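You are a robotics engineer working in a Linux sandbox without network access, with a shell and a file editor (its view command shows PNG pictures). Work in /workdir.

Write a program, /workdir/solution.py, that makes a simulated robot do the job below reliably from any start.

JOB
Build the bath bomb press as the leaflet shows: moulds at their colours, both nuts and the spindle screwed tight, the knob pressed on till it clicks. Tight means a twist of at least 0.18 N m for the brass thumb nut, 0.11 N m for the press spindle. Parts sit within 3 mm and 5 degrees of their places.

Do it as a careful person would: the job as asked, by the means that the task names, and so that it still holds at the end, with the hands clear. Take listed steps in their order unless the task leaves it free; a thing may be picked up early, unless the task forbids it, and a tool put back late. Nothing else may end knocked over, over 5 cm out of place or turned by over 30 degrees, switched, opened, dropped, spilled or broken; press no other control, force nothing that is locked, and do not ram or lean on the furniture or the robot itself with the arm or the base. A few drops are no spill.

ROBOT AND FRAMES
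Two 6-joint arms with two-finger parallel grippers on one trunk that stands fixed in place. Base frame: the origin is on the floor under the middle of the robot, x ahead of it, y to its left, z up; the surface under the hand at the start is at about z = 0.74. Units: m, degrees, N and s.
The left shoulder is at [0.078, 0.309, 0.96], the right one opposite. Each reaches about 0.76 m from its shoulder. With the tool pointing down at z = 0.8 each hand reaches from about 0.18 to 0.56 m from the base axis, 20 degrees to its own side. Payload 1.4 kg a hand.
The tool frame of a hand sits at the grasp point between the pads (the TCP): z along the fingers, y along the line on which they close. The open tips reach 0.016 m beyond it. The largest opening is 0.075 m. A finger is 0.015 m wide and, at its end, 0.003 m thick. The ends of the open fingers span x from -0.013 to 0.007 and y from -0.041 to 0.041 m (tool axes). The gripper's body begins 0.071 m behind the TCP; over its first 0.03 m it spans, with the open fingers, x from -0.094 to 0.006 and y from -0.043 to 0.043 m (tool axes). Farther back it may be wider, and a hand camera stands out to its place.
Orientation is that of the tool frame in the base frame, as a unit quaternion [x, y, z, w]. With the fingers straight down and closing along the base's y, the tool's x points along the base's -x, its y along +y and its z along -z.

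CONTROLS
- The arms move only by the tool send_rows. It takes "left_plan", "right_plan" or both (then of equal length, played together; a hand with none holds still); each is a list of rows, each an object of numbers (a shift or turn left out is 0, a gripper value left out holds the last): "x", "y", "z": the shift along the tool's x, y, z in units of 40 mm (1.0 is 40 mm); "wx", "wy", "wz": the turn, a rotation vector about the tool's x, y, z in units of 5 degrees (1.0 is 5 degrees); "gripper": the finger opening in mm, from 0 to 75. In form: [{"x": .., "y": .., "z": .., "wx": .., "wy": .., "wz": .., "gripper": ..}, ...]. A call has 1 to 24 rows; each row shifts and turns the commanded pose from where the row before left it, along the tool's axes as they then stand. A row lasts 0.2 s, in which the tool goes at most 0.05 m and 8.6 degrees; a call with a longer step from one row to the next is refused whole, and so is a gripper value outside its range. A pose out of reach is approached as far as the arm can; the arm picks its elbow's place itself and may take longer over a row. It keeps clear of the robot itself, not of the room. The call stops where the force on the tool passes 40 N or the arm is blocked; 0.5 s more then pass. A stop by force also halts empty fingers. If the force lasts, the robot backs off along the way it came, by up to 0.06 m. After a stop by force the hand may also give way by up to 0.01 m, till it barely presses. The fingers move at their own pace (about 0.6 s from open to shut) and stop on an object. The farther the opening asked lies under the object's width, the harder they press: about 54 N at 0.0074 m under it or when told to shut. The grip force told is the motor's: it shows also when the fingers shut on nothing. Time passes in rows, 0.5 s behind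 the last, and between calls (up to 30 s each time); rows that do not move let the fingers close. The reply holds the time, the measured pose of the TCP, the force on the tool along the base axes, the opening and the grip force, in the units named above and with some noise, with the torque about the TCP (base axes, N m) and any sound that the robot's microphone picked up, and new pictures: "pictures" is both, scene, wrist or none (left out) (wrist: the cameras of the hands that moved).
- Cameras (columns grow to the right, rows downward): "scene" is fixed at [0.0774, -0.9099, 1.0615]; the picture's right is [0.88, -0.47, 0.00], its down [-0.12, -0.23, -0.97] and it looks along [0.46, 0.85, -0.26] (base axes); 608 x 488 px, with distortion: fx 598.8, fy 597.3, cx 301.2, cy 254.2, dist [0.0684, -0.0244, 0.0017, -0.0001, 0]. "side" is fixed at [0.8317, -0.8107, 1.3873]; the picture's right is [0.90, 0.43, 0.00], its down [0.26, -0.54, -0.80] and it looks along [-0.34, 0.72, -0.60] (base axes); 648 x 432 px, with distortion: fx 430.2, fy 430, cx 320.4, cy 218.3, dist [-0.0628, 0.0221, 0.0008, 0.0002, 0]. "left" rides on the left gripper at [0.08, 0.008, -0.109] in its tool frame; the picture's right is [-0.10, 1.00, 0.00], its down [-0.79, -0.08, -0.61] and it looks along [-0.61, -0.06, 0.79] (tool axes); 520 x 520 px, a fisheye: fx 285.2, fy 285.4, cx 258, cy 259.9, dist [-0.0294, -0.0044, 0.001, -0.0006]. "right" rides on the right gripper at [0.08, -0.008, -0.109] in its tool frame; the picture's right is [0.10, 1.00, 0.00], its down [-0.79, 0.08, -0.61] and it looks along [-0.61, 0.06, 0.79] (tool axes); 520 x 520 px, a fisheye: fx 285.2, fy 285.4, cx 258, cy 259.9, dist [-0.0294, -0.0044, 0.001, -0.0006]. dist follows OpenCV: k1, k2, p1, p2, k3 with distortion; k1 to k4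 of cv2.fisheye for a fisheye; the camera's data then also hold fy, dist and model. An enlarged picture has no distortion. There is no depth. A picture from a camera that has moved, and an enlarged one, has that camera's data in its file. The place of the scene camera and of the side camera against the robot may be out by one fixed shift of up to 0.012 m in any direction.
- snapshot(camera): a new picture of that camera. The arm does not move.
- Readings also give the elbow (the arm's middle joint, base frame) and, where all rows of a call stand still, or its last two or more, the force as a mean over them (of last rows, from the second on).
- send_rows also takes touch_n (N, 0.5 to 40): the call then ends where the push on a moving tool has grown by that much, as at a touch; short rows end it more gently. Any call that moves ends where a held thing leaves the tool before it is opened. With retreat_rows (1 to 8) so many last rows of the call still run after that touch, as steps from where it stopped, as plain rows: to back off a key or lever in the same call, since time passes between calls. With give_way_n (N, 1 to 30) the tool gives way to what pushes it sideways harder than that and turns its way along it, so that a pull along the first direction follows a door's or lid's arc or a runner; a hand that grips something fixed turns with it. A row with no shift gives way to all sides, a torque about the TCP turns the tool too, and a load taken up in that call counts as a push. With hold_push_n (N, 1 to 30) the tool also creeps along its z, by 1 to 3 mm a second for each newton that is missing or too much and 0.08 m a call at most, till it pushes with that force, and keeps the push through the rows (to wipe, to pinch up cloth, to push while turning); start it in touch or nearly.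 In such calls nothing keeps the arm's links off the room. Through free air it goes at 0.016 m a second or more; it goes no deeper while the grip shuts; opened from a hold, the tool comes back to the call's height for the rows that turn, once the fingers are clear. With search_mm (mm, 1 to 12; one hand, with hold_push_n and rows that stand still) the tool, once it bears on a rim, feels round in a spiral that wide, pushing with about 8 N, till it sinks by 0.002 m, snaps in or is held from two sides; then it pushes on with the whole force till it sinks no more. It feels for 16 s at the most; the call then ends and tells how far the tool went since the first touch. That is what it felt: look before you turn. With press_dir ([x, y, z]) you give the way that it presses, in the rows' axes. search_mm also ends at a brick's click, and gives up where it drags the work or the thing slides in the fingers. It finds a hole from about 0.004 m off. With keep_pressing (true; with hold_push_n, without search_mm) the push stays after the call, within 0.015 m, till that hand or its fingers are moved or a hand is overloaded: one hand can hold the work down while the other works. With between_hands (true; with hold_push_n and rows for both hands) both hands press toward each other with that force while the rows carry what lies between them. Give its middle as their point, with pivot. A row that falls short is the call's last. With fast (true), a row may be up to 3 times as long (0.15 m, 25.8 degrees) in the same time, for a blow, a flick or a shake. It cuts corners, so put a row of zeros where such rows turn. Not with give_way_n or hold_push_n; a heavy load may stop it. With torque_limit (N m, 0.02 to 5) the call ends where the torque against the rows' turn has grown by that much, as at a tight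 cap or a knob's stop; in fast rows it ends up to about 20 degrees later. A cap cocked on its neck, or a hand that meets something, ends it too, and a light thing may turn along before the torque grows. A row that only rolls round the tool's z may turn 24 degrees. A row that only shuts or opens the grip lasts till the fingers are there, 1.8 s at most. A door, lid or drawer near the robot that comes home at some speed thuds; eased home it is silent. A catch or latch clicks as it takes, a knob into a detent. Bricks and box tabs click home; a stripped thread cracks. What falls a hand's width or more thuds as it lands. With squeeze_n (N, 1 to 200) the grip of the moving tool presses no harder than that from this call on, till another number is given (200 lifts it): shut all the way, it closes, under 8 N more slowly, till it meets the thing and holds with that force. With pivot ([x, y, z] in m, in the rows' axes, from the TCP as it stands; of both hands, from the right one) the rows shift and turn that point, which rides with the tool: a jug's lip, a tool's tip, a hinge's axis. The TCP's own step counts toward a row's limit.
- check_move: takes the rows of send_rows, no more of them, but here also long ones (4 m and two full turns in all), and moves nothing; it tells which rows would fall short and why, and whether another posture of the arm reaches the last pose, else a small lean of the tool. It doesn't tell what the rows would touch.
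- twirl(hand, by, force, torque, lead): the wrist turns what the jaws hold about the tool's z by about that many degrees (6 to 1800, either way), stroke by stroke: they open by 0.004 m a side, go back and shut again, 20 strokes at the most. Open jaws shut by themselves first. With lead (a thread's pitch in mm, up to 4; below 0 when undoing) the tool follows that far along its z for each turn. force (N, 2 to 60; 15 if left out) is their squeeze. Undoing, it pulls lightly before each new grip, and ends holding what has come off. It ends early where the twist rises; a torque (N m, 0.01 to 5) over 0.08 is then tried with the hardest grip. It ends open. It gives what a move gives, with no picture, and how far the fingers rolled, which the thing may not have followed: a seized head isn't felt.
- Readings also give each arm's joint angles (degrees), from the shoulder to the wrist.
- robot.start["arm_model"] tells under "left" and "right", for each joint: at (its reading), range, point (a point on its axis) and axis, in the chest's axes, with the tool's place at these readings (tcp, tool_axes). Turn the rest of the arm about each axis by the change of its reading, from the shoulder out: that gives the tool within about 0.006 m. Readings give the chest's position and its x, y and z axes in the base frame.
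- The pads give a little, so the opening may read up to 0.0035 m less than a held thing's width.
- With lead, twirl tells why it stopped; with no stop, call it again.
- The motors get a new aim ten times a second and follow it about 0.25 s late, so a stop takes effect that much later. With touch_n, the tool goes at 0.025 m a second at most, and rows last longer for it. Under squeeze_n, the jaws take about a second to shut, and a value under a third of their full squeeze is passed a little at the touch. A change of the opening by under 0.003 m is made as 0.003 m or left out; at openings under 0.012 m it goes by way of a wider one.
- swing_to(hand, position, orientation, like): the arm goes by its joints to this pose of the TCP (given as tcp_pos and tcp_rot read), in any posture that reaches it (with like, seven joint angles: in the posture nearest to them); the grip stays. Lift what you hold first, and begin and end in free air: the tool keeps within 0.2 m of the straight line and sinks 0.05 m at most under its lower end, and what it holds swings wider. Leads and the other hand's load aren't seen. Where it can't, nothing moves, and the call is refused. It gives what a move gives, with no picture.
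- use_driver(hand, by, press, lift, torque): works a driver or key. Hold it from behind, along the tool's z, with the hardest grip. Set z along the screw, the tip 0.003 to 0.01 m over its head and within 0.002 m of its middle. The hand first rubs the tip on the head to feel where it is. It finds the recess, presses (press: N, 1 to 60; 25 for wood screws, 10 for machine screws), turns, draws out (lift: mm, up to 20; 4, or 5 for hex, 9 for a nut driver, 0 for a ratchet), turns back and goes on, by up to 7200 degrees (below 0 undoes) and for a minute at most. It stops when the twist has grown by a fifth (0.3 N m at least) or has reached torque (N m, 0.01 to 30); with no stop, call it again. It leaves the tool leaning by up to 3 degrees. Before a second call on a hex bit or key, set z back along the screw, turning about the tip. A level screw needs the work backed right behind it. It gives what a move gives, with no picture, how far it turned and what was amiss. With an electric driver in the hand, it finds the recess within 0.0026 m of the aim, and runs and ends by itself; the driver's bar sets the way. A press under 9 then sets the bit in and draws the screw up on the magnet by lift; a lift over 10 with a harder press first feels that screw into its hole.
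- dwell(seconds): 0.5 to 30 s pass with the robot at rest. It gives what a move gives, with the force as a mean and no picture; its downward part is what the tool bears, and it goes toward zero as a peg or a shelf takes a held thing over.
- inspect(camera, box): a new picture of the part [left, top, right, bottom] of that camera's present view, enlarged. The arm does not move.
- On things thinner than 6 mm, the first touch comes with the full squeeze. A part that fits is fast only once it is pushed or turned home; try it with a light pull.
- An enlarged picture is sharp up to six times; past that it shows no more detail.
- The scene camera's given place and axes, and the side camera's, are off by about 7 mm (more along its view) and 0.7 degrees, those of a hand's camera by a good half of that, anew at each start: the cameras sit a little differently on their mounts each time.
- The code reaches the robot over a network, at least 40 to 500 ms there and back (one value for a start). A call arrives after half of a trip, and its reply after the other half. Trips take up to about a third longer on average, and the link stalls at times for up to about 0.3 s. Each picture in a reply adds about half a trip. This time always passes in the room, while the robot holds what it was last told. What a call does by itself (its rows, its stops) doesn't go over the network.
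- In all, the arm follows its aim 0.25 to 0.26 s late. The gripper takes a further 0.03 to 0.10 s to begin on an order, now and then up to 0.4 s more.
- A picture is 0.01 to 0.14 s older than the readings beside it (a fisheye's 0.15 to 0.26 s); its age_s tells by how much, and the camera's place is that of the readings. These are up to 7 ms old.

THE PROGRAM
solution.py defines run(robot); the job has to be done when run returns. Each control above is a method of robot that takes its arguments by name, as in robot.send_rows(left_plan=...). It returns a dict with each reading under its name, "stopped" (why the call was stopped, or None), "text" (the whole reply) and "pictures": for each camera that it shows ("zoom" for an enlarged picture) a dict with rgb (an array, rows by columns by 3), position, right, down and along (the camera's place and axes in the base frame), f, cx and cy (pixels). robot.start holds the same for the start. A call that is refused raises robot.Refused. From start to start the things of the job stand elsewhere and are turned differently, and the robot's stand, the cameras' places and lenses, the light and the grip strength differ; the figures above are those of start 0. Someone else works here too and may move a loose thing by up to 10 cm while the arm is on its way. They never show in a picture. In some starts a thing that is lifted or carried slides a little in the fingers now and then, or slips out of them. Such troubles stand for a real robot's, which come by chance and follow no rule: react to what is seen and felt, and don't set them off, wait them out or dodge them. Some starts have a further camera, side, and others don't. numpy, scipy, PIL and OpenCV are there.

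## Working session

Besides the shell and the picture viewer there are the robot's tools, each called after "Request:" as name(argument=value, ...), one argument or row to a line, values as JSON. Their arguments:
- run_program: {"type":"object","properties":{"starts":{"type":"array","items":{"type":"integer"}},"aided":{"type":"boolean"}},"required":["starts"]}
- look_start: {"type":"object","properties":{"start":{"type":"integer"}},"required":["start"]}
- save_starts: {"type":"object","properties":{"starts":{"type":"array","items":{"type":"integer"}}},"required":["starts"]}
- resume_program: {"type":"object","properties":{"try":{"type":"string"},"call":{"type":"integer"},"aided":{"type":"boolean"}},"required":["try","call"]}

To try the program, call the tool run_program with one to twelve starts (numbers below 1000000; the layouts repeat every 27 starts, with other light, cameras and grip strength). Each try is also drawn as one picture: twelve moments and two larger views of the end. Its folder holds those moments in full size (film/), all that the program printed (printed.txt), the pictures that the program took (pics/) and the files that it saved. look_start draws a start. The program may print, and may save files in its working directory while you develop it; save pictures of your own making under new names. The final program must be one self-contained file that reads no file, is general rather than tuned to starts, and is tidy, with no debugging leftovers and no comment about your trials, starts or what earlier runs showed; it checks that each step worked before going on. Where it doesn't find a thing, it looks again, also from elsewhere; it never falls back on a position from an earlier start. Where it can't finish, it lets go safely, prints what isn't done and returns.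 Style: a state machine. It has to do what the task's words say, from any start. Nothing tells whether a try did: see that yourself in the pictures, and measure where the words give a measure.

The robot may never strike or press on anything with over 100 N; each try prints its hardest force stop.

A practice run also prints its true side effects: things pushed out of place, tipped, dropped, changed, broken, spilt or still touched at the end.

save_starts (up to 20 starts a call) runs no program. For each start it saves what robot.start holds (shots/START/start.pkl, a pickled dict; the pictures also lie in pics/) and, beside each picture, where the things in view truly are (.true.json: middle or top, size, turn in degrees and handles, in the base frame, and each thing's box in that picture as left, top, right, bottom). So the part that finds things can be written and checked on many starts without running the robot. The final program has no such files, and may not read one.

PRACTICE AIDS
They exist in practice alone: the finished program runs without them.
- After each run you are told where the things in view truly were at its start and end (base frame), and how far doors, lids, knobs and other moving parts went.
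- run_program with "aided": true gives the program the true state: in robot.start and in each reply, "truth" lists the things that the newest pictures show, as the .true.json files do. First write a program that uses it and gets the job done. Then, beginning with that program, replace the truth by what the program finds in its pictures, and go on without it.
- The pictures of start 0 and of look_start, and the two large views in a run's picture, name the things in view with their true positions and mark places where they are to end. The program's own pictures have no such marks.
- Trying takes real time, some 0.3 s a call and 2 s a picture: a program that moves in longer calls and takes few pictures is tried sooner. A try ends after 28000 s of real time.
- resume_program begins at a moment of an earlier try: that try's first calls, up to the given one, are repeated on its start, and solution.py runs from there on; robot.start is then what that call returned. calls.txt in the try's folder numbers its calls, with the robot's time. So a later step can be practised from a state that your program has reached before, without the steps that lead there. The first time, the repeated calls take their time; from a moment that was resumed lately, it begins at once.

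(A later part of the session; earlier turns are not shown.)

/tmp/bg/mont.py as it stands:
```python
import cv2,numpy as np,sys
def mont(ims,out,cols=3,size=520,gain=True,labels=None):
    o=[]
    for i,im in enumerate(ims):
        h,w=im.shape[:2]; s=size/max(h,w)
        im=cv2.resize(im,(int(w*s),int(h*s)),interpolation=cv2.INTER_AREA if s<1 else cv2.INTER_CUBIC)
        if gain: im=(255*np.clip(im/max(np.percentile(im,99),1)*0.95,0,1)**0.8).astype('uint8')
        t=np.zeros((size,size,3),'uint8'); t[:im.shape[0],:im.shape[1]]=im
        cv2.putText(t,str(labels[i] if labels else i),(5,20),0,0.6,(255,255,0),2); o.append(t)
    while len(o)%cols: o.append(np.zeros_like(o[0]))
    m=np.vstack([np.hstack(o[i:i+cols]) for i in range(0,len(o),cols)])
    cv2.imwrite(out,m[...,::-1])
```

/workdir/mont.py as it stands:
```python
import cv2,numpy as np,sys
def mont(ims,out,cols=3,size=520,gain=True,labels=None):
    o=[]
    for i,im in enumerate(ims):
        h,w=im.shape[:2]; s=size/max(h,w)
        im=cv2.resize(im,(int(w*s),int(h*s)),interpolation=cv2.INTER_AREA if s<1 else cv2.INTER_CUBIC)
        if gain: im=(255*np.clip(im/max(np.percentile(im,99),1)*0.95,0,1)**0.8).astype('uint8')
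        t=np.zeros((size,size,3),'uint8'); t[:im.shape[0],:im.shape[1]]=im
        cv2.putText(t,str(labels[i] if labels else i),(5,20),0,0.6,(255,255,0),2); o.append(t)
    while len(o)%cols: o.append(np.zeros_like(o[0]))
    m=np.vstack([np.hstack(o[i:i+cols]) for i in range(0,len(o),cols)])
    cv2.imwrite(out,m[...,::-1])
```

Request:
run_program(
  starts=[136,142,143,145],
)

```text
start 136: the program ran to its end; ended at 2080 s after 793 calls; force stops 0; side effects: press stop on the floor; picture: runs/031_start136/film.png
truly, at the start (base frame, m): press base middle [0.475, -0.128, 0.81], turned -96.0 degrees; pink lower mould middle [0.442, 0.117, 0.759], turned -89.0 degrees; mould sleeve middle [0.704, 0.197, 0.766], turned 93.0 degrees; pink upper mould middle [0.524, 0.203, 0.762], turned -89.0 degrees; yellow lower mould middle [0.438, 0.285, 0.759], turned -89.0 degrees; mould sleeve middle [0.608, 0.205, 0.77], turned -89.0 degrees; yellow upper mould middle [0.526, 0.119, 0.762], turned -89.0 degrees; teal lower mould middle [0.44, 0.201, 0.759], turned -89.0 degrees; mould sleeve middle [0.61, 0.121, 0.77], turned -89.0 degrees; teal upper mould middle [0.509, 0.356, 0.758], turned -11.0 degrees; wide press plate middle [0.59, -0.12, 0.761], turned -90.0 degrees; red head bar middle [0.696, -0.164, 0.755], turned -90.0 degrees; stop tube middle [0.56, -0.35, 0.775], turned -90.0 degrees; stop tube middle [0.618, -0.425, 0.771], turned -163.0 degrees; brass thumb nut middle [0.48, -0.345, 0.751], turned -90.0 degrees; brass thumb nut middle [0.48, -0.405, 0.751], turned -90.0 degrees
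truly, at the end (base frame, m): press base middle [0.293, 0.002, 0.81], turned -89.0 degrees; pink lower mould middle [0.297, 0.081, 0.769], turned -135.0 degrees; mould sleeve middle [0.296, 0.081, 0.786], turned -66.0 degrees; pink upper mould middle [0.297, 0.081, 0.804], turned -68.0 degrees; yellow lower mould middle [0.299, 0.001, 0.769], turned 174.0 degrees; mould sleeve middle [0.299, 0.001, 0.786], turned -133.0 degrees; yellow upper mould middle [0.299, 0.0, 0.804], turned 146.0 degrees; teal lower mould middle [0.299, -0.076, 0.769], turned -46.0 degrees; mould sleeve middle [0.299, -0.077, 0.786], turned -145.0 degrees; teal upper mould middle [0.298, -0.077, 0.804], turned 12.0 degrees; wide press plate middle [0.59, -0.12, 0.761], turned -90.0 degrees; red head bar middle [0.696, -0.164, 0.755], turned -90.0 degrees; stop tube middle [0.157, -0.4, 0.01], turned 148.0 degrees; stop tube middle [0.301, -0.134, 0.791], turned -43.0 degrees; brass thumb nut middle [0.479, -0.345, 0.751], turned -90.0 degrees; brass thumb nut middle [0.479, -0.405, 0.751], turned -90.0 degrees
Not done: tube, plate, bar, nut, nut, spindle, knob
3450 s real, 2080 s; 318 tube: a part has slipped out of the fingers; 374 tube: the tube is not where it was; 379 tube: the tube is not where it was; 386 tube: the tube is not where it was; 541 tube: no tube is in sight; 665 tube: no tube is in sight; 790 tube: no tube is in sight

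start 142: the program ran to its end; ended at 1648 s after 760 calls; force stops 0; side effects: none; picture: runs/031_start142/film.png
truly, at the start (base frame, m): press base middle [0.474, -0.02, 0.81], turned -88.0 degrees; pink lower mould middle [0.461, 0.216, 0.759], turned -90.0 degrees; mould sleeve middle [0.506, 0.468, 0.766], turned 126.0 degrees; pink upper mould middle [0.545, 0.3, 0.762], turned -90.0 degrees; yellow lower mould middle [0.461, 0.384, 0.759], turned -90.0 degrees; mould sleeve middle [0.645, 0.321, 0.77], turned 149.0 degrees; yellow upper mould middle [0.545, 0.216, 0.762], turned -90.0 degrees; teal lower mould middle [0.461, 0.3, 0.759], turned -90.0 degrees; mould sleeve middle [0.629, 0.216, 0.77], turned -90.0 degrees; teal upper mould middle [0.545, 0.384, 0.762], turned -90.0 degrees; wide press plate middle [0.59, -0.02, 0.761], turned -90.0 degrees; red head bar middle [0.657, -0.02, 0.763], turned -90.0 degrees; stop tube middle [0.56, -0.25, 0.775], turned -90.0 degrees; stop tube middle [0.56, -0.31, 0.775], turned -90.0 degrees; brass thumb nut middle [0.48, -0.245, 0.751], turned -90.0 degrees; brass thumb nut middle [0.524, -0.371, 0.751], turned -139.0 degrees
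truly, at the end (base frame, m): press base middle [0.291, -0.001, 0.81], turned -90.0 degrees; pink lower mould middle [0.297, 0.077, 0.769], turned -142.0 degrees; mould sleeve middle [0.297, 0.078, 0.786], turned -36.0 degrees; pink upper mould middle [0.296, 0.078, 0.804], turned -64.0 degrees; yellow lower mould middle [0.296, -0.002, 0.769], turned -34.0 degrees; mould sleeve middle [0.297, -0.002, 0.786], turned 91.0 degrees; yellow upper mould middle [0.298, -0.002, 0.804], turned 154.0 degrees; teal lower mould middle [0.296, -0.079, 0.769], turned -83.0 degrees; mould sleeve middle [0.296, -0.079, 0.786], turned -157.0 degrees; teal upper mould middle [0.295, -0.079, 0.804], turned 4.0 degrees; wide press plate middle [0.297, -0.001, 0.828], turned -90.0 degrees; red head bar middle [0.297, 0.0, 0.862], turned 90.0 degrees; stop tube middle [0.296, -0.138, 0.791], turned 97.0 degrees; stop tube middle [0.297, 0.137, 0.791], turned -14.0 degrees; brass thumb nut middle [0.297, -0.138, 0.877], turned 42.0 degrees; brass thumb nut middle [0.297, 0.136, 0.877], turned -39.0 degrees
The press is built.
3532 s real, 1648 s; 628 spindle: a part has slipped out of the fingers

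start 143: the program ran to its end; ended at 1497 s after 705 calls; force stops 0; side effects: none; picture: runs/031_start143/film.png
truly, at the start (base frame, m): press base middle [0.474, -0.065, 0.81], turned -92.0 degrees; pink lower mould middle [0.461, 0.166, 0.759], turned -90.0 degrees; mould sleeve middle [0.648, 0.418, 0.766], turned 121.0 degrees; pink upper mould middle [0.545, 0.25, 0.762], turned -90.0 degrees; yellow lower mould middle [0.461, 0.334, 0.759], turned -90.0 degrees; mould sleeve middle [0.64, 0.314, 0.77], turned -43.0 degrees; yellow upper mould middle [0.545, 0.166, 0.762], turned -90.0 degrees; teal lower mould middle [0.461, 0.25, 0.759], turned -90.0 degrees; mould sleeve middle [0.629, 0.166, 0.77], turned -90.0 degrees; teal upper mould middle [0.544, 0.354, 0.762], turned -148.0 degrees; wide press plate middle [0.59, -0.07, 0.761], turned -90.0 degrees; red head bar middle [0.657, -0.07, 0.763], turned -90.0 degrees; stop tube middle [0.56, -0.3, 0.775], turned -90.0 degrees; stop tube middle [0.491, -0.574, 0.771], turned -100.0 degrees; brass thumb nut middle [0.48, -0.295, 0.751], turned -90.0 degrees; brass thumb nut middle [0.5, -0.353, 0.751], turned 32.0 degrees
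truly, at the end (base frame, m): press base middle [0.289, 0.0, 0.81], turned -90.0 degrees; pink lower mould middle [0.295, 0.078, 0.769], turned -126.0 degrees; mould sleeve middle [0.296, 0.079, 0.786], turned 7.0 degrees; pink upper mould middle [0.296, 0.079, 0.804], turned -63.0 degrees; yellow lower mould middle [0.295, -0.001, 0.769], turned -157.0 degrees; mould sleeve middle [0.295, -0.001, 0.786], turned -158.0 degrees; yellow upper mould middle [0.295, -0.001, 0.804], turned -46.0 degrees; teal lower mould middle [0.295, -0.078, 0.769], turned -58.0 degrees; mould sleeve middle [0.295, -0.078, 0.786], turned -164.0 degrees; teal upper mould middle [0.296, -0.077, 0.804], turned -72.0 degrees; wide press plate middle [0.295, 0.0, 0.828], turned 90.0 degrees; red head bar middle [0.296, 0.0, 0.862], turned 90.0 degrees; stop tube middle [0.294, -0.138, 0.791], turned 119.0 degrees; stop tube middle [0.296, 0.137, 0.791], turned 7.0 degrees; brass thumb nut middle [0.294, -0.137, 0.877], turned 64.0 degrees; brass thumb nut middle [0.296, 0.137, 0.877], turned 68.0 degrees
The press is built.
3278 s real, 1497 s;

start 145: the program ran to its end; ended at 1574 s after 811 calls; force stops 0; side effects: none; picture: runs/031_start145/film.png
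truly, at the start (base frame, m): press base middle [0.469, -0.13, 0.81], turned -89.0 degrees; pink lower mould middle [0.461, 0.116, 0.759], turned -90.0 degrees; mould sleeve middle [0.709, 0.302, 0.766], turned 61.0 degrees; pink upper mould middle [0.539, 0.225, 0.762], turned -1.0 degrees; yellow lower mould middle [0.461, 0.284, 0.759], turned -90.0 degrees; mould sleeve middle [0.629, 0.2, 0.77], turned -90.0 degrees; yellow upper mould middle [0.545, 0.116, 0.762], turned -90.0 degrees; teal lower mould middle [0.461, 0.2, 0.759], turned -90.0 degrees; mould sleeve middle [0.644, 0.116, 0.77], turned 33.0 degrees; teal upper mould middle [0.552, 0.357, 0.758], turned 80.0 degrees; wide press plate middle [0.59, -0.12, 0.761], turned -90.0 degrees; red head bar middle [0.657, -0.12, 0.763], turned -90.0 degrees; stop tube middle [0.56, -0.35, 0.775], turned -90.0 degrees; stop tube middle [0.527, -0.598, 0.771], turned 103.0 degrees; brass thumb nut middle [0.48, -0.345, 0.751], turned -90.0 degrees; brass thumb nut middle [0.48, -0.405, 0.751], turned -90.0 degrees
truly, at the end (base frame, m): press base middle [0.29, 0.004, 0.81], turned -89.0 degrees; pink lower mould middle [0.294, 0.083, 0.769], turned -7.0 degrees; mould sleeve middle [0.294, 0.084, 0.786], turned -65.0 degrees; pink upper mould middle [0.294, 0.084, 0.804], turned 23.0 degrees; yellow lower mould middle [0.295, 0.004, 0.769], turned -163.0 degrees; mould sleeve middle [0.296, 0.005, 0.786], turned -143.0 degrees; yellow upper mould middle [0.295, 0.004, 0.804], turned -24.0 degrees; teal lower mould middle [0.297, -0.074, 0.769], turned -82.0 degrees; mould sleeve middle [0.296, -0.073, 0.786], turned -20.0 degrees; teal upper mould middle [0.296, -0.073, 0.804], turned 34.0 degrees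; wide press plate middle [0.295, 0.005, 0.828], turned -89.0 degrees; red head bar middle [0.296, 0.004, 0.862], turned 91.0 degrees; stop tube middle [0.298, -0.133, 0.791], turned 123.0 degrees; stop tube middle [0.291, 0.141, 0.791], turned -154.0 degrees; brass thumb nut middle [0.299, -0.133, 0.877], turned 34.0 degrees; brass thumb nut middle [0.292, 0.141, 0.877], turned -51.0 degrees
The press is built.
3402 s real, 1574 s; 160 pink lower mould: the pink lower mould does not go in; 301 teal upper mould: he teal upper mould does not sit in its place
```

```bash
cd /workdir; awk '$1>=280 && $1<=400' runs/031_start136/notes.txt | cut -c1-170 | head -150
```

```text
 280  586     look l base:0.83 yupp:0.92
 280  586   entered [ 0.39 -1.06 -4.43  0.23  0.09  0.42]
 280  586 == lower yellow upper mould left
 282  588     look l base:0.86 yupp:0.96
 282  588   seated [ 0.3  -0.88  0.93 -0.03 -0.09 -0.35]
 282  588 == release yellow upper mould left
 285  591     look l base:0.84 yupp:0.84
 285  591   sits [ 0.32 -0.88 -1.44] 1.9
 285  591 == tick_off yellow upper mould left
 285  591   ticked [ 1.35 -2.37 25.66]
 285  591 == choose yellow upper mould left
 285  591   sits [230.04 119.63 -40.85] 0.4
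 285  591 == plan pink upper mould left
 285  591   plan left True 1.5 0.0 [ 0.  0. -1.] [524.28 203.03 743.06] [-0.    0.01  1.  ]
 285  591 == grasp pink upper mould left
 285  591   route left 0.86 -0.7
 287  598     look l pupp:0.84 black:0.48
 287  598   at grasp [  2.09   0.12 -51.72  -0.03   0.08  -0.05]
 289  600     look l pupp:0.85
 289  600   at grasp [ -1.17  -0.7  -30.06  -0.21  -0.02   0.06]
 291  602   shifted pink upper mould [ 0.24  1.37 -0.47  0.01  0.03 -0.05] 0.67 0.88
 291  602     look l pupp:0.88
 291  602   at grasp [-0.18 -0.62  0.26  0.27 -0.19 -0.1 ]
 291  602 == lift pink upper mould left
 292  603   took pink upper mould 52.3
 294  605     look l pupp:0.86
 294  605   in hand [ 0.06  0.13 -0.39 -0.19  0.39 -0.04]
 294  605 == bring pink upper mould left
 294  605   route left 0.9 0.0
 296  610     look l base:0.85 pupp:0.88
 296  610 == enter pink upper mould left
 296  610     align [ 0.13 -2.24 11.15 -0.26 -0.23  0.17]
 297  612     align [ 0.34  0.89 -0.13 -0.02  0.16 -0.18]
 298  612     look l base:0.77 pupp:0.84
 298  612     align [-0.1   0.4  -0.07 -0.02  0.19 -0.29]
 300  614     look l base:0.83 pupp:0.87
 300  614   entered [ 0.02  0.17 -6.51  0.01  0.15 -0.31]
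 300  614 == lower pink upper mould left
 302  616     look l base:0.78 pupp:0.82
 302  616   seated [ 1.04  0.25  1.36  0.24 -0.1   0.13]
 302  616 == release pink upper mould left
 305  619     look l base:0.83 pupp:0.86
 305  619   sits [ 0.86 -0.12 -0.99] 0.2
 305  619 == tick_off pink upper mould left
 305  619   ticked [ 0.03 78.76 25.89]
 305  619 == choose pink upper mould left
 305  619   sits [ 258.18 -219.32  -14.08] 0.3
 305  619 == plan tube left
 305  619   plan right True 1.3 0.2 [ 0.34  0.   -0.94] [ 561.71 -350.91  743.72] [-0.  0.  1.]
 305  619 == grasp tube right
 305  619   route left 0.97 0.0
 306  626   route right 0.972 0.0
 309  632     look r tube:0.93 cream:0.74
 309  632   at grasp [ -0.95   1.73 -48.73  -0.46   0.06   0.3 ]
 311  634   shifted tube [-0.5  -0.51 -0.05  0.16  0.1  -0.12] 0.71 0.8
 311  634     look r tube:0.80
 311  634   at grasp [ -1.11  -1.8  -29.37   0.25   0.02  -0.52]
 313  636     look r tube:0.76
 313  636   at grasp [-0.83  0.14 -0.29  0.15  0.16  0.  ]
 313  636 == lift tube right
 314  638   took tube 20.4
 316  639     look r tube:0.90
 316  639   in hand [ 0.87 -0.19  0.14  0.11 -0.18 -0.02]
 316  639 == bring tube right
 316  639   route right 0.97 0.0
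 318  650   stopped: stopped in row 7 (right hand): the held thing left the tool; the commanded pose is now the measured one
 318  650 TROUBLE a part has slipped out of the fingers
 318  650 == recover tube right
 319  650     look r base:0.68 tube:0.28
 319  650   lost tube [ 294.13 -193.08  906.72]
 319  650 == choose tube right
 319  650 == search tube right
 319  650   route right 0.971 0.0
 321  654     look r 
 321  654   route right 0.826 0.0
 323  659     look r 
 323  659   unsure tube 0.40 [ 195. -196.  750.] tube 0.31 [ 287. -176.  769.] tube 0.31 [ 286. -176.  770.]
 323  659   route right 0.841 0.0
 325  668     look r 
 325  668   route right 0.84 0.0
 327  672     look r 
 327  672   unsure tube 0.51 [ 309. -173.  770.] tube 0.51 [ 306. -174.  763.] tube 0.47 [ 312. -174.  765.]
 327  672   route right 0.827 0.0
 329  681     look r 
 329  681   route right 0.828 0.0
 331  687     look r 
 331  687   unsure tube 0.50 [ 194. -294.  752.] tube 0.49 [ 193. -294.  752.] tube 0.40 [ 348. -168.  771.]
 331  687   route right 0.827 0.0
 333  694     look r 
 333  694   route right 0.828 0.0
 336  701     look r 
 336  701   unsure tube 0.36 [ 304. -132.  777.] tube 0.29 [ 319. -171.  770.] tube 0.09 [ 577. -205.  769.]
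 336  701   route right 0.826 0.0
 339  712     look r 
 339  712   route right 0.828 0.0
 342  718     look r 
 342  718   unsure tube 0.12 [ 597. -311.  769.] tube 0.04 [ 583. -373.  752.] tube 0.03 [ 300. -135.  758.]
 342  718   route right 0.97 0.0
 343  725   route left 0.969 0.0
 345  731     look l 
 345  731   route left 0.824 0.0
 347  735     look l 
 347  735   unsure tube 0.41 [402.  72. 748.] tube 0.38 [439.  83. 751.] tube 0.28 [425.  63. 752.]
 347  735   route left 0.97 0.0
 348  744   route right 0.971 0.0
 350  748     look r 
 350  748   route right 0.828 0.0
 352  754     look r 
 352  754   unsure tube 0.47 [ 193. -424.  748.] tube 0.25 [ 197. -544.  752.] tube 0.14 [ 203. -577.  752.]
 352  754   route right 0.97 0.0
 354  762   route left 0.968 0.0
 357  769     look l 
 357  769   route left 0.828 0.0
 360  776     look l 
 360  776   found tube 0.7 [555.23  66.51 746.9 ] [-0.    1.   -0.02]
 360  776   unsure
 360  776   route left 0.827 0.0
 363  788     look l 
 363  788   route left 0.829 0.0
 366  795     look l 
 366  795   found tube 0.62 [622.5   67.66 755.25] [-0.02  1.   -0.  ]
 366  795   unsure
 366  795 == choose tube right
 366  795   sits [325.21 261.04  -1.49] 90.0
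 366  795 == plan tube right
 366  795   plan left False -0.43 1.05 [-0.97  0.   -0.26] [622.5   67.66 755.25] [-0.02  1.   -0.  ]
 366  795 == grasp tube left
 366  795   route left 0.832 0.0
 368  811   shifted tube [ -2.05 -11.18   9.49  -0.06  -0.14  -0.01] 0.35 0.52
 368  811     look l tube:0.52
 368  811   at grasp [  8.34   9.88 -45.86  -0.4    0.19   0.02]
 370  813   shifted tube [-0.26 -9.26  2.86 -0.    0.05 -0.  ] 0.35 0.55
 370  813     look l tube:0.55
 370  813   at grasp [  2.99   5.77 -33.13   0.33   0.02   0.23]
 372  815     look l tube:0.54
 372  815   at grasp [  1.72   2.07 -29.21   0.5    0.05   0.27]
 374  817     look l tube:0.44
 374  817 TROUBLE the tube is not where it was
 374  817 == recover tube left
 377  820   shifted tube [ 1.3  -1.42 -2.04  0.75  2.3   0.01] 0.4 0.57
 377  820     look l plate:0.27 tube:0.57
 377  820 == choose tube left
 377  820   sits [347.84 271.37  -2.94] 87.7
 377  820 == plan tube left
 377  820   plan left False -1.5 1.1 [-0.98  0.   -0.17] [644.16  78.29 756.18] [-0.    1.   -0.04]
 377  820 == grasp tube left
 377  820   route left 0.812 0.0
 379  824     look l plate:0.33 tube:0.49
 379  824 TROUBLE the tube is not where it was
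 379  824 == recover tube left
```

View /workdir/runs/031_start136/film.png

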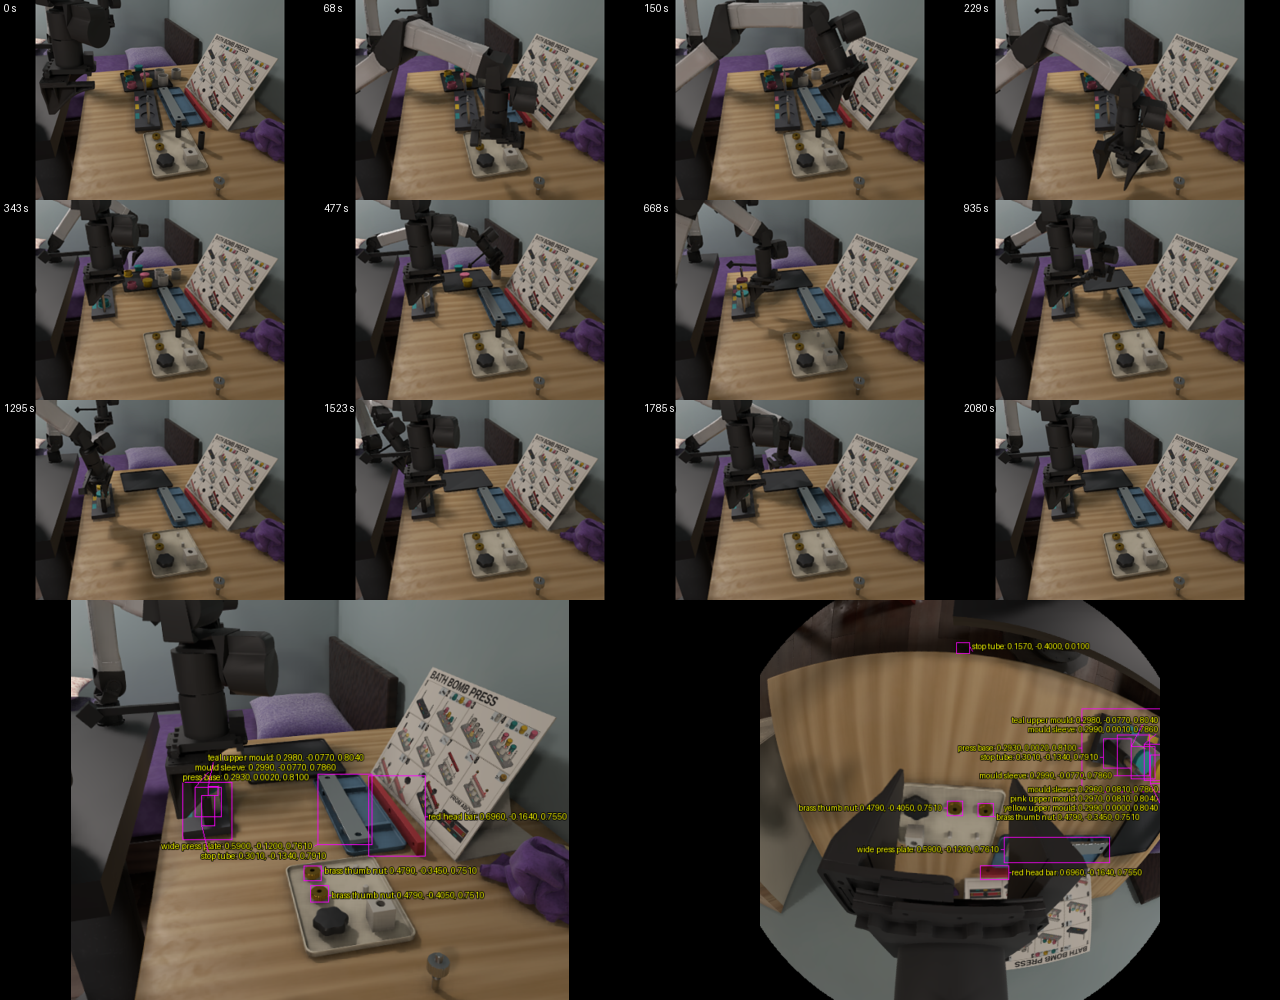

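```bash
cd /workdir && for f in runs/0[23]*/notes.txt; do grep -n "slipped" $f | while IFS=: read n rest; do echo "--- $f"; sed -n "$((n-5)),$((n+60))p" $f | grep -E "DROP|stopped|== (bring|set_down|lift|enter|lower|move_base)|took|lost|found|slipped" | head -7 | cut -c1-150; done; done
```

```text
--- runs/022_start28/notes.txt
 384  721 == bring plate right
 385  724   stopped: stopped in row 4 (right hand): the held thing left the tool; the commanded pose is now the measured one
 385  724 TROUBLE a part has slipped out of the fingers
 388  727   lost plate [ 406.16 -120.35  820.59]
 392  738   found plate 0.93 [ 392.57 -124.44  739.86] [0. 0. 1.]
 399  765   took plate 43.7
 401  767 == bring plate right
--- runs/023_start55/notes.txt
 407  596   took plate 43.5
 408  598   stopped: stopped in row 5 (right hand): the held thing left the tool; the commanded pose is now the measured one
 408  598 TROUBLE a part has slipped out of the fingers
 423  616   took plate 43.8
 425  618 == bring plate right
 429  625 == enter plate right
 447  641 == lower plate right
--- runs/023_start55/notes.txt
 621  945 == bring nut left
 622  947   stopped: stopped in row 4 (left hand): the held thing left the tool; the commanded pose is now the measured one
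 622  947 TROUBLE a part has slipped out of the fingers
 625  950   lost nut [389.58   8.74 838.24]
 629  960   found nut 0.83 [385.66  -0.05 752.39] [-0.98 -0.18  0.  ]
 640  979   took nut 27.8
 642  981 == set_down nut left
--- runs/023_start55/notes.txt
 742 1157 == bring spindle right
 743 1160   stopped: stopped in row 5 (right hand): the held thing left the tool; the commanded pose is now the measured one
 743 1160 TROUBLE a part has slipped out of the fingers
 744 1160   lost spindle [ 563.19 -584.65  882.85]
 749 1173   found spindle 0.6 [ 503.24 -463.54  755.48] [ 1.  -0.1  0. ]
 758 1214   found spindle 0.7 [ 524.48 -676.74  787.75] [ 0.29 -0.65 -0.71]
 766 1250   found spindle 0.67 [ 539.85 -516.56  755.09] [-0.02  1.    0.  ]
--- runs/028_start100/notes.txt
 331  744 == set_down plate right
 332  752   stopped: stopped in row 5 (right hand): the held thing left the tool; the commanded pose is now the measured one
 332  752 TROUBLE a part has slipped out of the fingers
 335  756   lost plate [ 554.87 -133.67  901.28]
 341  776   found plate 0.83 [ 543.88 -127.9   746.6 ] [-0.31  0.01  0.95]
 348  820   took plate 43.7
 350  822 == bring plate right
--- runs/028_start83/notes.txt
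 454  855 == bring nut right
 455  858   stopped: stopped in row 5 (right hand): the held thing left the tool; the commanded pose is now the measured one
 455  858 TROUBLE a part has slipped out of the fingers
 458  862   lost nut [ 479.78 -295.92  873.14]
 463  875   found nut 0.81 [ 483.8  -304.68  744.01] [-0.  0.  1.]
 471  897   took nut 28.1
 473  898 == bring nut right
--- runs/031_start136/notes.txt
 316  639 == bring tube right
 318  650   stopped: stopped in row 7 (right hand): the held thing left the tool; the commanded pose is now the measured one
 318  650 TROUBLE a part has slipped out of the fingers
 319  650   lost tube [ 294.13 -193.08  906.72]
 360  776   found tube 0.7 [555.23  66.51 746.9 ] [-0.    1.   -0.02]
 366  795   found tube 0.62 [622.5   67.66 755.25] [-0.02  1.   -0.  ]
--- runs/031_start142/notes.txt
 627 1288 == bring spindle right
 628 1292   stopped: stopped in row 8 (right hand): the held thing left the tool; the commanded pose is now the measured one
 628 1292 TROUBLE a part has slipped out of the fingers
 629 1292   lost spindle [ 503.63 -330.23  917.63]
 650 1385   found spindle 0.71 [ 607.66 -573.83  751.31] [-0.53  0.85  0.  ]
 654 1405   found spindle 0.7 [ 605.45 -569.98  752.82] [-0.53  0.85  0.  ]
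 662 1426 == lift spindle right
```

```bash
cd /workdir && ./py ov.py 031:136 316 333; cat ov.py; sed -n 315,322p runs/031_start136/calls.txt | cut -c1-250
```

```text
import sys,cv2,glob
from mont import mont
ims=[];lab=[]
for a in sys.argv[1:]:
    if '_' in a or ':' in a: run=a if '_' in a else a.replace(':','_start'); continue
    F=sorted(glob.glob(f'/workdir/runs/{run}/ov/*.jpg')); f=min(F,key=lambda f:abs(int(f[-8:-4])-int(a))); ims.append(cv2.imread(f)[...,::-1]); lab.append(run[9:]+':'+f[-8:-4])
n=len(ims); mont(ims,'/workdir/v/a.png',3 if n>4 or n==3 else 2,620 if n>4 or n==3 else 780,gain=False,labels=lab)
315 639.4 s send_rows
316 639.4 s snapshot
317 648.3 s send_rows
318 650.1 s send_rows
319 650.2 s snapshot
320 654.4 s send_rows
321 654.5 s snapshot
322 659.1 s send_rows
```

```bash
cd /workdir && cat > ends.py <<'E'
import sys,cv2,glob,numpy as np
ims=[]
for a in sys.argv[1:]:
    d='runs/'+a.replace(':','_start'); f=sorted(glob.glob(d+'/film/*'))
    im=cv2.imread(d+'/film.png')[600:1000]
    cv2.putText(im,a,(5,20),0,0.7,(255,255,255),2); ims.append(im)
cv2.imwrite('v/a.png',np.vstack(ims))
E
ls runs/031_start142/film; for s in 142 143 145; do echo == $s; grep -E "twist|pressed|== (tighten|release|reseat|press) (nut|spindle|knob)|TROUBLE" runs/031_start$s/notes.txt | awk '{ if ($3=="twist") {last=$0; n++} else { if (last) print last; last=""; print } }' | cut -c1-140; done
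```

```text
00_0s.png
01_33s.png
02_126s.png
03_184s.png
04_258s.png
05_367s.png
06_517s.png
07_727s.png
08_1014s.png
09_1201s.png
10_1422s.png
11_1648s.png
== 142
 512 1040 == tighten nut right
 526 1061    twist 13 0.39 -67.9
 527 1063 == release nut right
 597 1239 == tighten nut left
 610 1258    twist 12 0.35 105.2
 611 1259 == release nut left
 628 1292 TROUBLE a part has slipped out of the fingers
 714 1564 == tighten spindle right
 724 1579    twist 9 0.48 74.4
 725 1580 == release spindle right
 747 1621 == press knob right
 749 1624    pressed 0.007 3.3 
 750 1626    pressed 0.014 5.7 
 751 1628    pressed 0.021 9.0 
 752 1629    pressed 0.028 12.3 
 753 1631    pressed 0.035 14.2 
 754 1633    pressed 0.042 17.0 snap
 755 1635 == release knob right
== 143
 492 1025 == tighten nut right
 502 1041    twist 9 0.37 -14.1
 503 1042 == release nut right
 574 1223 == tighten nut left
 587 1243    twist 12 0.36 -17.1
 588 1245 == release nut left
 652 1402 == tighten spindle right
 668 1426    twist 15 0.35 -25.3
 669 1428 == release spindle right
 693 1473 == press knob right
 695 1477    pressed 0.007 1.3 
 696 1478    pressed 0.014 4.6 
 697 1480    pressed 0.021 9.5 
 698 1482    pressed 0.028 12.6 
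 699 1484    pressed 0.035 16.4 
 700 1485    pressed 0.042 16.5 snap
 701 1487 == release knob right
== 145
 160  322 TROUBLE the pink lower mould does not go in
 301  552 TROUBLE the teal upper mould does not sit in its place
 591 1105 == tighten nut right
 603 1121    twist 11 0.37 -11.4
 604 1123 == release nut right
 672 1296 == tighten nut left
 684 1312    twist 11 0.3 -76.4
 685 1314 == release nut left
 766 1498 == tighten spindle right
 773 1508    twist 6 0.28 -18.5
 774 1509 == release spindle right
 798 1549 == press knob right
 800 1552    pressed 0.007 0.6 
 801 1553    pressed 0.014 5.8 
 802 1555    pressed 0.021 9.7 
 803 1556    pressed 0.028 11.4 
 804 1558    pressed 0.035 15.1 
 805 1560    pressed 0.042 17.3 snap
 806 1562 == release knob right
```

```bash
cd /workdir && cat > ends.py <<'E'
import sys,cv2,glob,numpy as np
ims=[]
for a in sys.argv[1:]:
    d='runs/'+a.replace(':','_start'); f=sorted(glob.glob(d+'/film/*'))[-1]
    im=cv2.imread(f); im=(255*np.clip(im/np.percentile(im,99),0,1)**0.8).astype('uint8')
    im=cv2.resize(im,(620,int(620*im.shape[0]/im.shape[1]))); im=cv2.copyMakeBorder(im,0,max(0,500-im.shape[0]),0,0,0)[:500]
    cv2.putText(im,a,(5,20),0,0.7,(255,255,255),2); ims.append(im)
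while len(ims)%3: ims.append(0*ims[0])
cv2.imwrite('v/a.png',np.vstack([np.hstack(ims[i:i+3]) for i in range(0,len(ims),3)]))
E
./py ends.py 031:142 031:143 031:145 029:117 029:127 029:132
```

```text
(no output)
```

View /workdir/v/a.png

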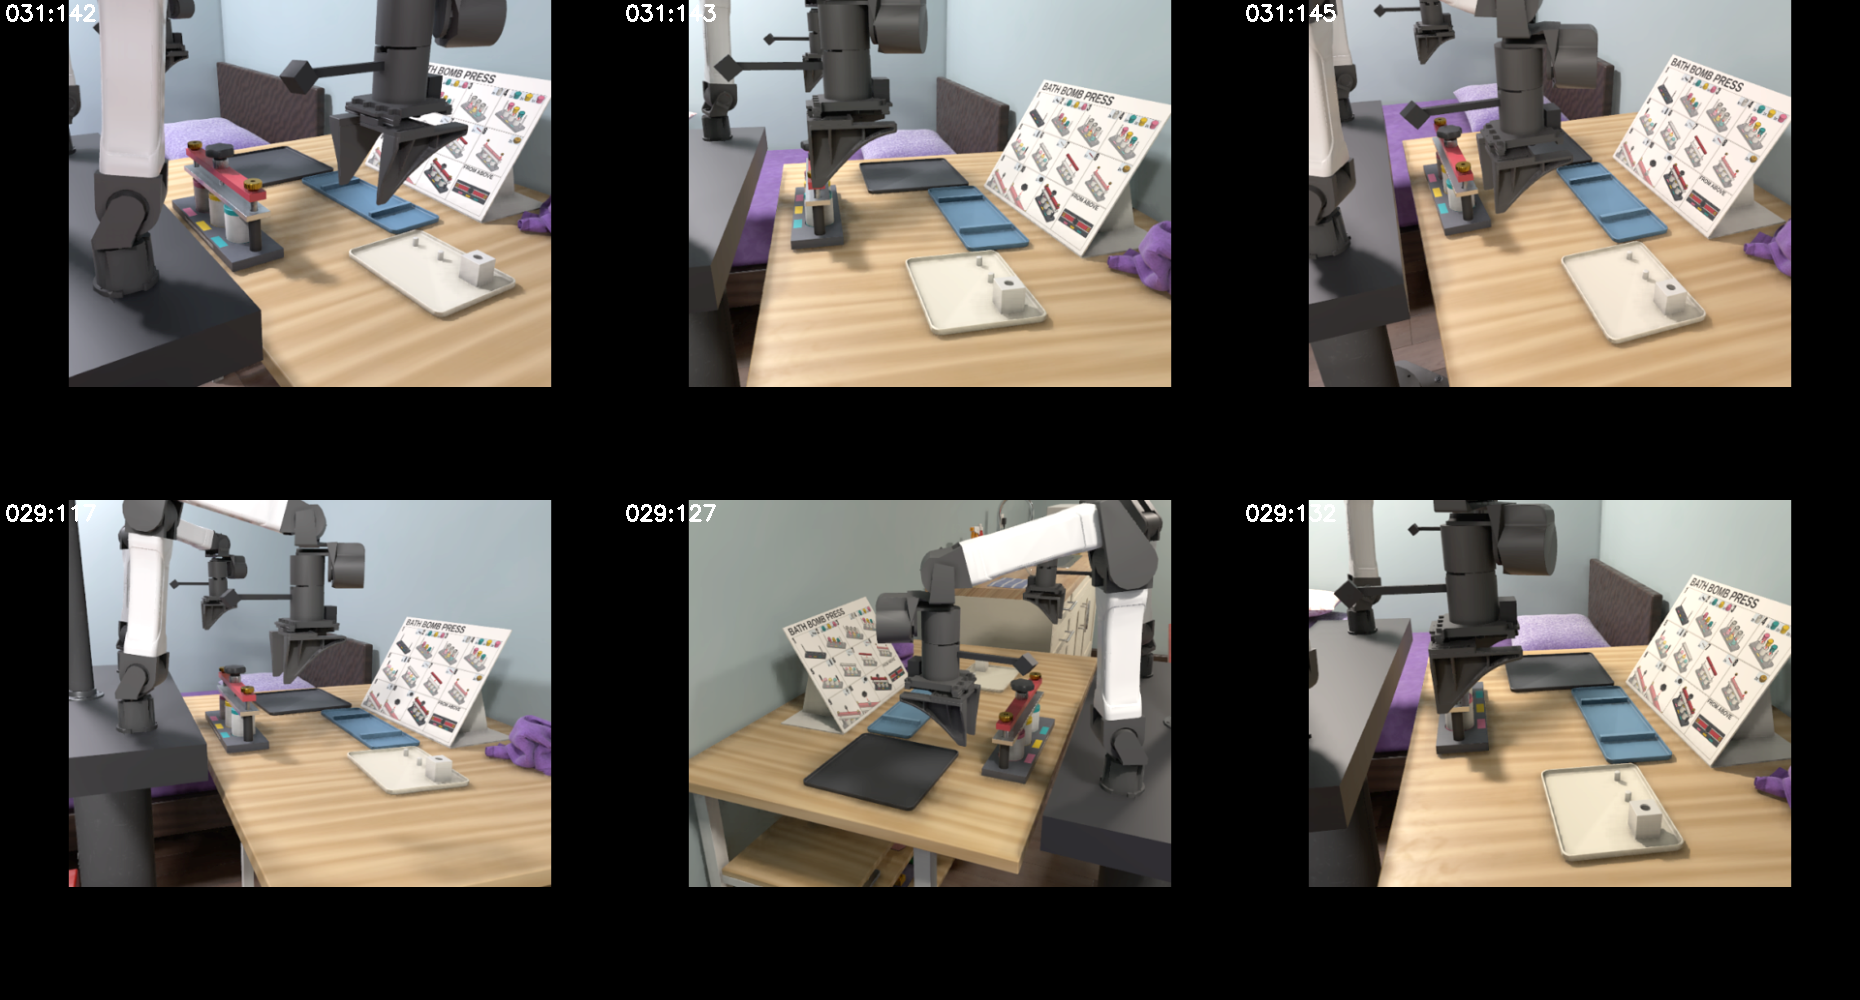

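```bash
cd /workdir && ./py ov.py 031:143 900 029:132 900 031:145 150 160 298 301; awk '($1>=118 && $1<=175) || ($1>=284 && $1<=318)' runs/031_start145/notes.txt | grep -v "route" | cut -c1-150
```

```text
 118  271     look l base:0.79 plow:0.76
 118  271   entered [-1.1   0.06 -0.63 -0.11 -0.01 -0.03]
 119  273     align [-1.77 -0.4  -2.39  0.15  0.17 -0.05]
 120  274     align [ 0.36 -0.35 -1.17  0.01  0.2  -0.15]
 121  274   shifted base [ 1.04  0.84  0.25 -0.08  0.2   0.06] 0.66 0.79
 121  274     look l base:0.79 plow:0.79
 121  274     align [-0.57 -1.19 -1.32  0.04  0.01 -0.22]
 122  276     align [-2.11  0.86 -1.21  0.15 -0.01 -0.23]
 123  277     align [ 1.17 -0.24  0.35 -0.14 -0.29 -0.22]
 124  278     align [-0.04 -0.1  -0.14 -0.11 -0.19 -0.1 ]
 126  280   shifted base [-1.15 -1.08 -0.24  0.04  0.03 -0.17] 0.58 0.82
 126  280     look l base:0.82 plow:0.77
 126  280   entered [ 0.23  1.52 -0.09 -0.   -0.01 -0.04]
 127  282     align [ 0.2   0.68 -0.02  0.01  0.   -0.06]
 128  282     look l base:0.79 plow:0.79
 128  282     align [ 0.13  0.9  -0.16  0.06 -0.04 -0.04]
 129  284     align [-0.65 -0.23 -0.8   0.07 -0.05 -0.02]
 131  286   shifted base [ 0.61  1.1  -0.49  0.06  0.05  0.12] 0.67 0.82
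 131  286     look l base:0.82 plow:0.78
 131  286   entered [ 0.01 -0.92 -0.2   0.16  0.02 -0.17]
 132  288     align [ 0.47  1.58 -2.38  0.45  0.42 -0.06]
 133  290     align [ 1.   -0.99 -0.55 -0.19 -0.04 -0.  ]
 134  290     look l base:0.78 plow:0.79
 134  290     align [ 1.05 -0.54 -0.69 -0.1  -0.11 -0.02]
 135  292     align [-1.53  1.83  0.23  0.03 -0.02 -0.03]
 136  293     align [ 1.56 -0.42  0.7  -0.   -0.23 -0.04]
 137  294     align [-0.14 -0.84  0.18  0.04 -0.14  0.08]
 138  295     align [ 0.56  0.29 -0.08  0.04 -0.14  0.19]
 140  297   shifted base [-0.78 -0.89 -0.22  0.06 -0.07 -0.15] 0.68 0.83
 140  297     look l base:0.83 plow:0.77
 140  297   entered [-1.4   0.27 -0.25 -0.01 -0.07  0.24]
 141  299     align [-3.14 -0.21 -0.58  0.    0.29 -0.1 ]
 142  300     align [ 0.21  0.16 -0.39 -0.07 -0.03 -0.12]
 143  300   shifted base [ 1.46  1.41  0.21 -0.04  0.01  0.26] 0.49 0.81
 143  300     look l base:0.81 plow:0.81
 143  300     align [-0.89 -1.31 -0.49 -0.05 -0.06 -0.38]
 144  302     align [-0.9  -1.23 -0.19 -0.03 -0.07 -0.14]
 145  303     align [-0.31 -0.49  0.43 -0.02 -0.08 -0.03]
 147  305     look l base:0.80 plow:0.82
 147  305   entered [ 0.68  1.26 -0.04  0.04  0.02  0.09]
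 148  307     align [ 0.82  1.7  -0.31  0.16 -0.11  0.08]
 149  308     align [ 0.42  1.18 -0.63  0.05 -0.09  0.09]
 150  308   shifted base [-1.21 -1.16  0.27 -0.06 -0.07 -0.3 ] 0.55 0.8
 150  308     look l base:0.80 plow:0.82
 150  308     align [ 1.24  2.34 -0.78  0.1  -0.04  0.39]
 151  310     align [ 0.26  0.39 -0.33 -0.24  0.14  0.1 ]
 153  312     look l base:0.83 plow:0.80
 153  312   entered [-1.33 -0.5  -0.18  0.06  0.21  0.03]
 154  314     align [ 0.82 -1.08 -0.96  0.25  0.07  0.  ]
 155  314   shifted base [0.84 0.68 0.22 0.07 0.01 0.12] 0.66 0.78
 155  314     look l base:0.78 plow:0.75
 155  314     align [ 0.18 -1.77 -1.25  0.17  0.05 -0.12]
 156  316     align [-1.17 -0.26 -1.54  0.18  0.03  0.01]
 157  318     align [-0.45 -0.12 -0.21  0.19  0.15  0.02]
 159  319   shifted base [ 0.8   0.74 -0.17  0.01 -0.01  0.18] 0.69 0.81
 159  319     look l base:0.81 plow:0.76
 159  319   entered [-2.07  1.63 -0.12 -0.07  0.2  -0.26]
 160  322 TROUBLE the pink lower mould does not go in
 160  322 == recover pink lower mould left
 162  323     look l base:0.79 plow:0.78 black:0.79
 162  323 == choose pink lower mould left
 162  323 == set_down pink lower mould left
 162  323   stage [360. 220. 740.] [0. 0. 1.] [0. 0. 1.]
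 164  330     look l plow:0.75
 166  334   set down [-0.21  1.18  3.61  0.22  0.04 -0.02]
 169  337     look l plow:0.79
 169  337 == choose pink lower mould left
 169  337   sits [ 71.5  133.57 -14.46] 1.7
 169  337 == plan pink lower mould left
 169  337   plan left True 1.45 0.05 [ 0.09  0.   -1.  ] [359.99 217.7  737.68] [ 0.02 -0.02  1.  ]
 169  337 == grasp pink lower mould left
 171  343     look l plow:0.83 black:0.62
 171  343   at grasp [ -0.66   0.18 -51.65  -0.45  -0.07  -0.13]
 173  345     look l plow:0.79
 173  345   at grasp [  0.17  -1.97 -28.16  -0.21   0.01   0.11]
 175  348     look l plow:0.70
 175  348   at grasp [ 0.87 -0.53  1.09  0.45  0.07  0.16]
 175  348 == lift pink lower mould left
 285  529   shifted teal upper mould [-0.48  1.77  0.01  0.05 -0.   -0.03] 0.28 0.9
 285  529     look l tupp:0.90
 285  529   at grasp [ 1.1  -0.37  0.86 -0.1   0.1  -0.2 ]
 285  529 == lift teal upper mould left
 286  531   took teal upper mould 52.5
 288  532     look l tupp:0.86
 288  532   in hand [-1.05 -0.21  0.24  0.05 -0.36  0.13]
 288  532 == bring teal upper mould left
 291  540     look l base:0.68 tupp:0.87
 291  540 == enter teal upper mould left
 291  540     align [ 1.17 -2.78 14.34 -0.61 -0.3  -0.28]
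 292  543     align [-0.86  1.4  -1.56  0.27  0.29 -0.15]
 293  544     align [-0.18  0.82  1.26  0.53  0.24 -0.15]
 294  544     look l base:0.72 tupp:0.97
 294  544     align [-0.15  0.58  1.43  0.4   0.29 -0.12]
 296  546     look l base:0.67 tupp:0.88
 296  546   entered [-0.15  0.16 -6.54  0.32  0.19  0.02]
 296  546 == lower teal upper mould left
 298  549     look l base:0.65 tupp:0.94
 298  549   seated [-0.67  0.5   0.28 -0.13  0.11  0.1 ]
 298  549 == release teal upper mould left
 301  552   shifted teal upper mould [ 0.71  1.82  0.06  5.54 -1.88 -0.46] 0.71 0.86
 301  552     look l base:0.71 tupp:0.86
 301  552   sits [0.97 1.15 0.12] 5.6
 301  552 TROUBLE the teal upper mould does not sit in its place
 301  552 == recover teal upper mould left
 304  556   shifted black tray [ 0.   -2.44 -0.05  0.05 -0.03  0.61] 0.39 0.52
 304  556     look l base:0.73 tupp:0.88 black:0.52
 304  556 == choose teal upper mould left
 304  556   sits [ 1.8   1.44 -0.32] 6.6
 304  556 == plan teal upper mould left
 304  556   plan right True 1.13 0.0 [ 0.  0. -1.] [296.26 -72.68 784.53] [-0.1  -0.04  0.99]
 304  556 == grasp teal upper mould right
 307  574     look r tupp:0.82 black:0.72
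 307  574   at grasp [  2.9    0.17 -51.83   0.51   0.98   0.43]
 309  577   shifted teal upper mould [ 0.02 -0.37  0.14  0.69  0.22  0.38] 0.72 0.83
 309  577     look r tupp:0.83
 309  577   at grasp [ -1.1    0.85 -25.04   0.09   1.17   0.34]
 311  579     look r tupp:0.63
 311  579   at grasp [-1.36  1.16 -0.91  0.33 -0.06  0.3 ]
 311  579 == lift teal upper mould right
 312  582   took teal upper mould 52.9
 314  584   shifted teal upper mould [-0.56 -1.39  0.44 -7.12  0.92 -0.4 ] 0.48 0.69
 314  584     look r sleev:0.17 tupp:0.69
 314  584   in hand [-2.65 -0.01 -0.02 -0.07  7.2   0.12]
 314  584 == bring teal upper mould right
 316  586     look r base:0.67 sleev:0.23 tupp:0.70
 316  586 == enter teal upper mould right
 316  586     align [ 1.16  1.05 11.03 -0.34 -0.27  0.31]
 317  588     align [-1.46 -0.12 -1.19  0.13  0.24 -0.13]
 318  588     look r base:0.70 sleev:0.18 tupp:0.69
 318  588     align [-1.67 -0.32 -1.18  0.06  0.29 -0.06]
```

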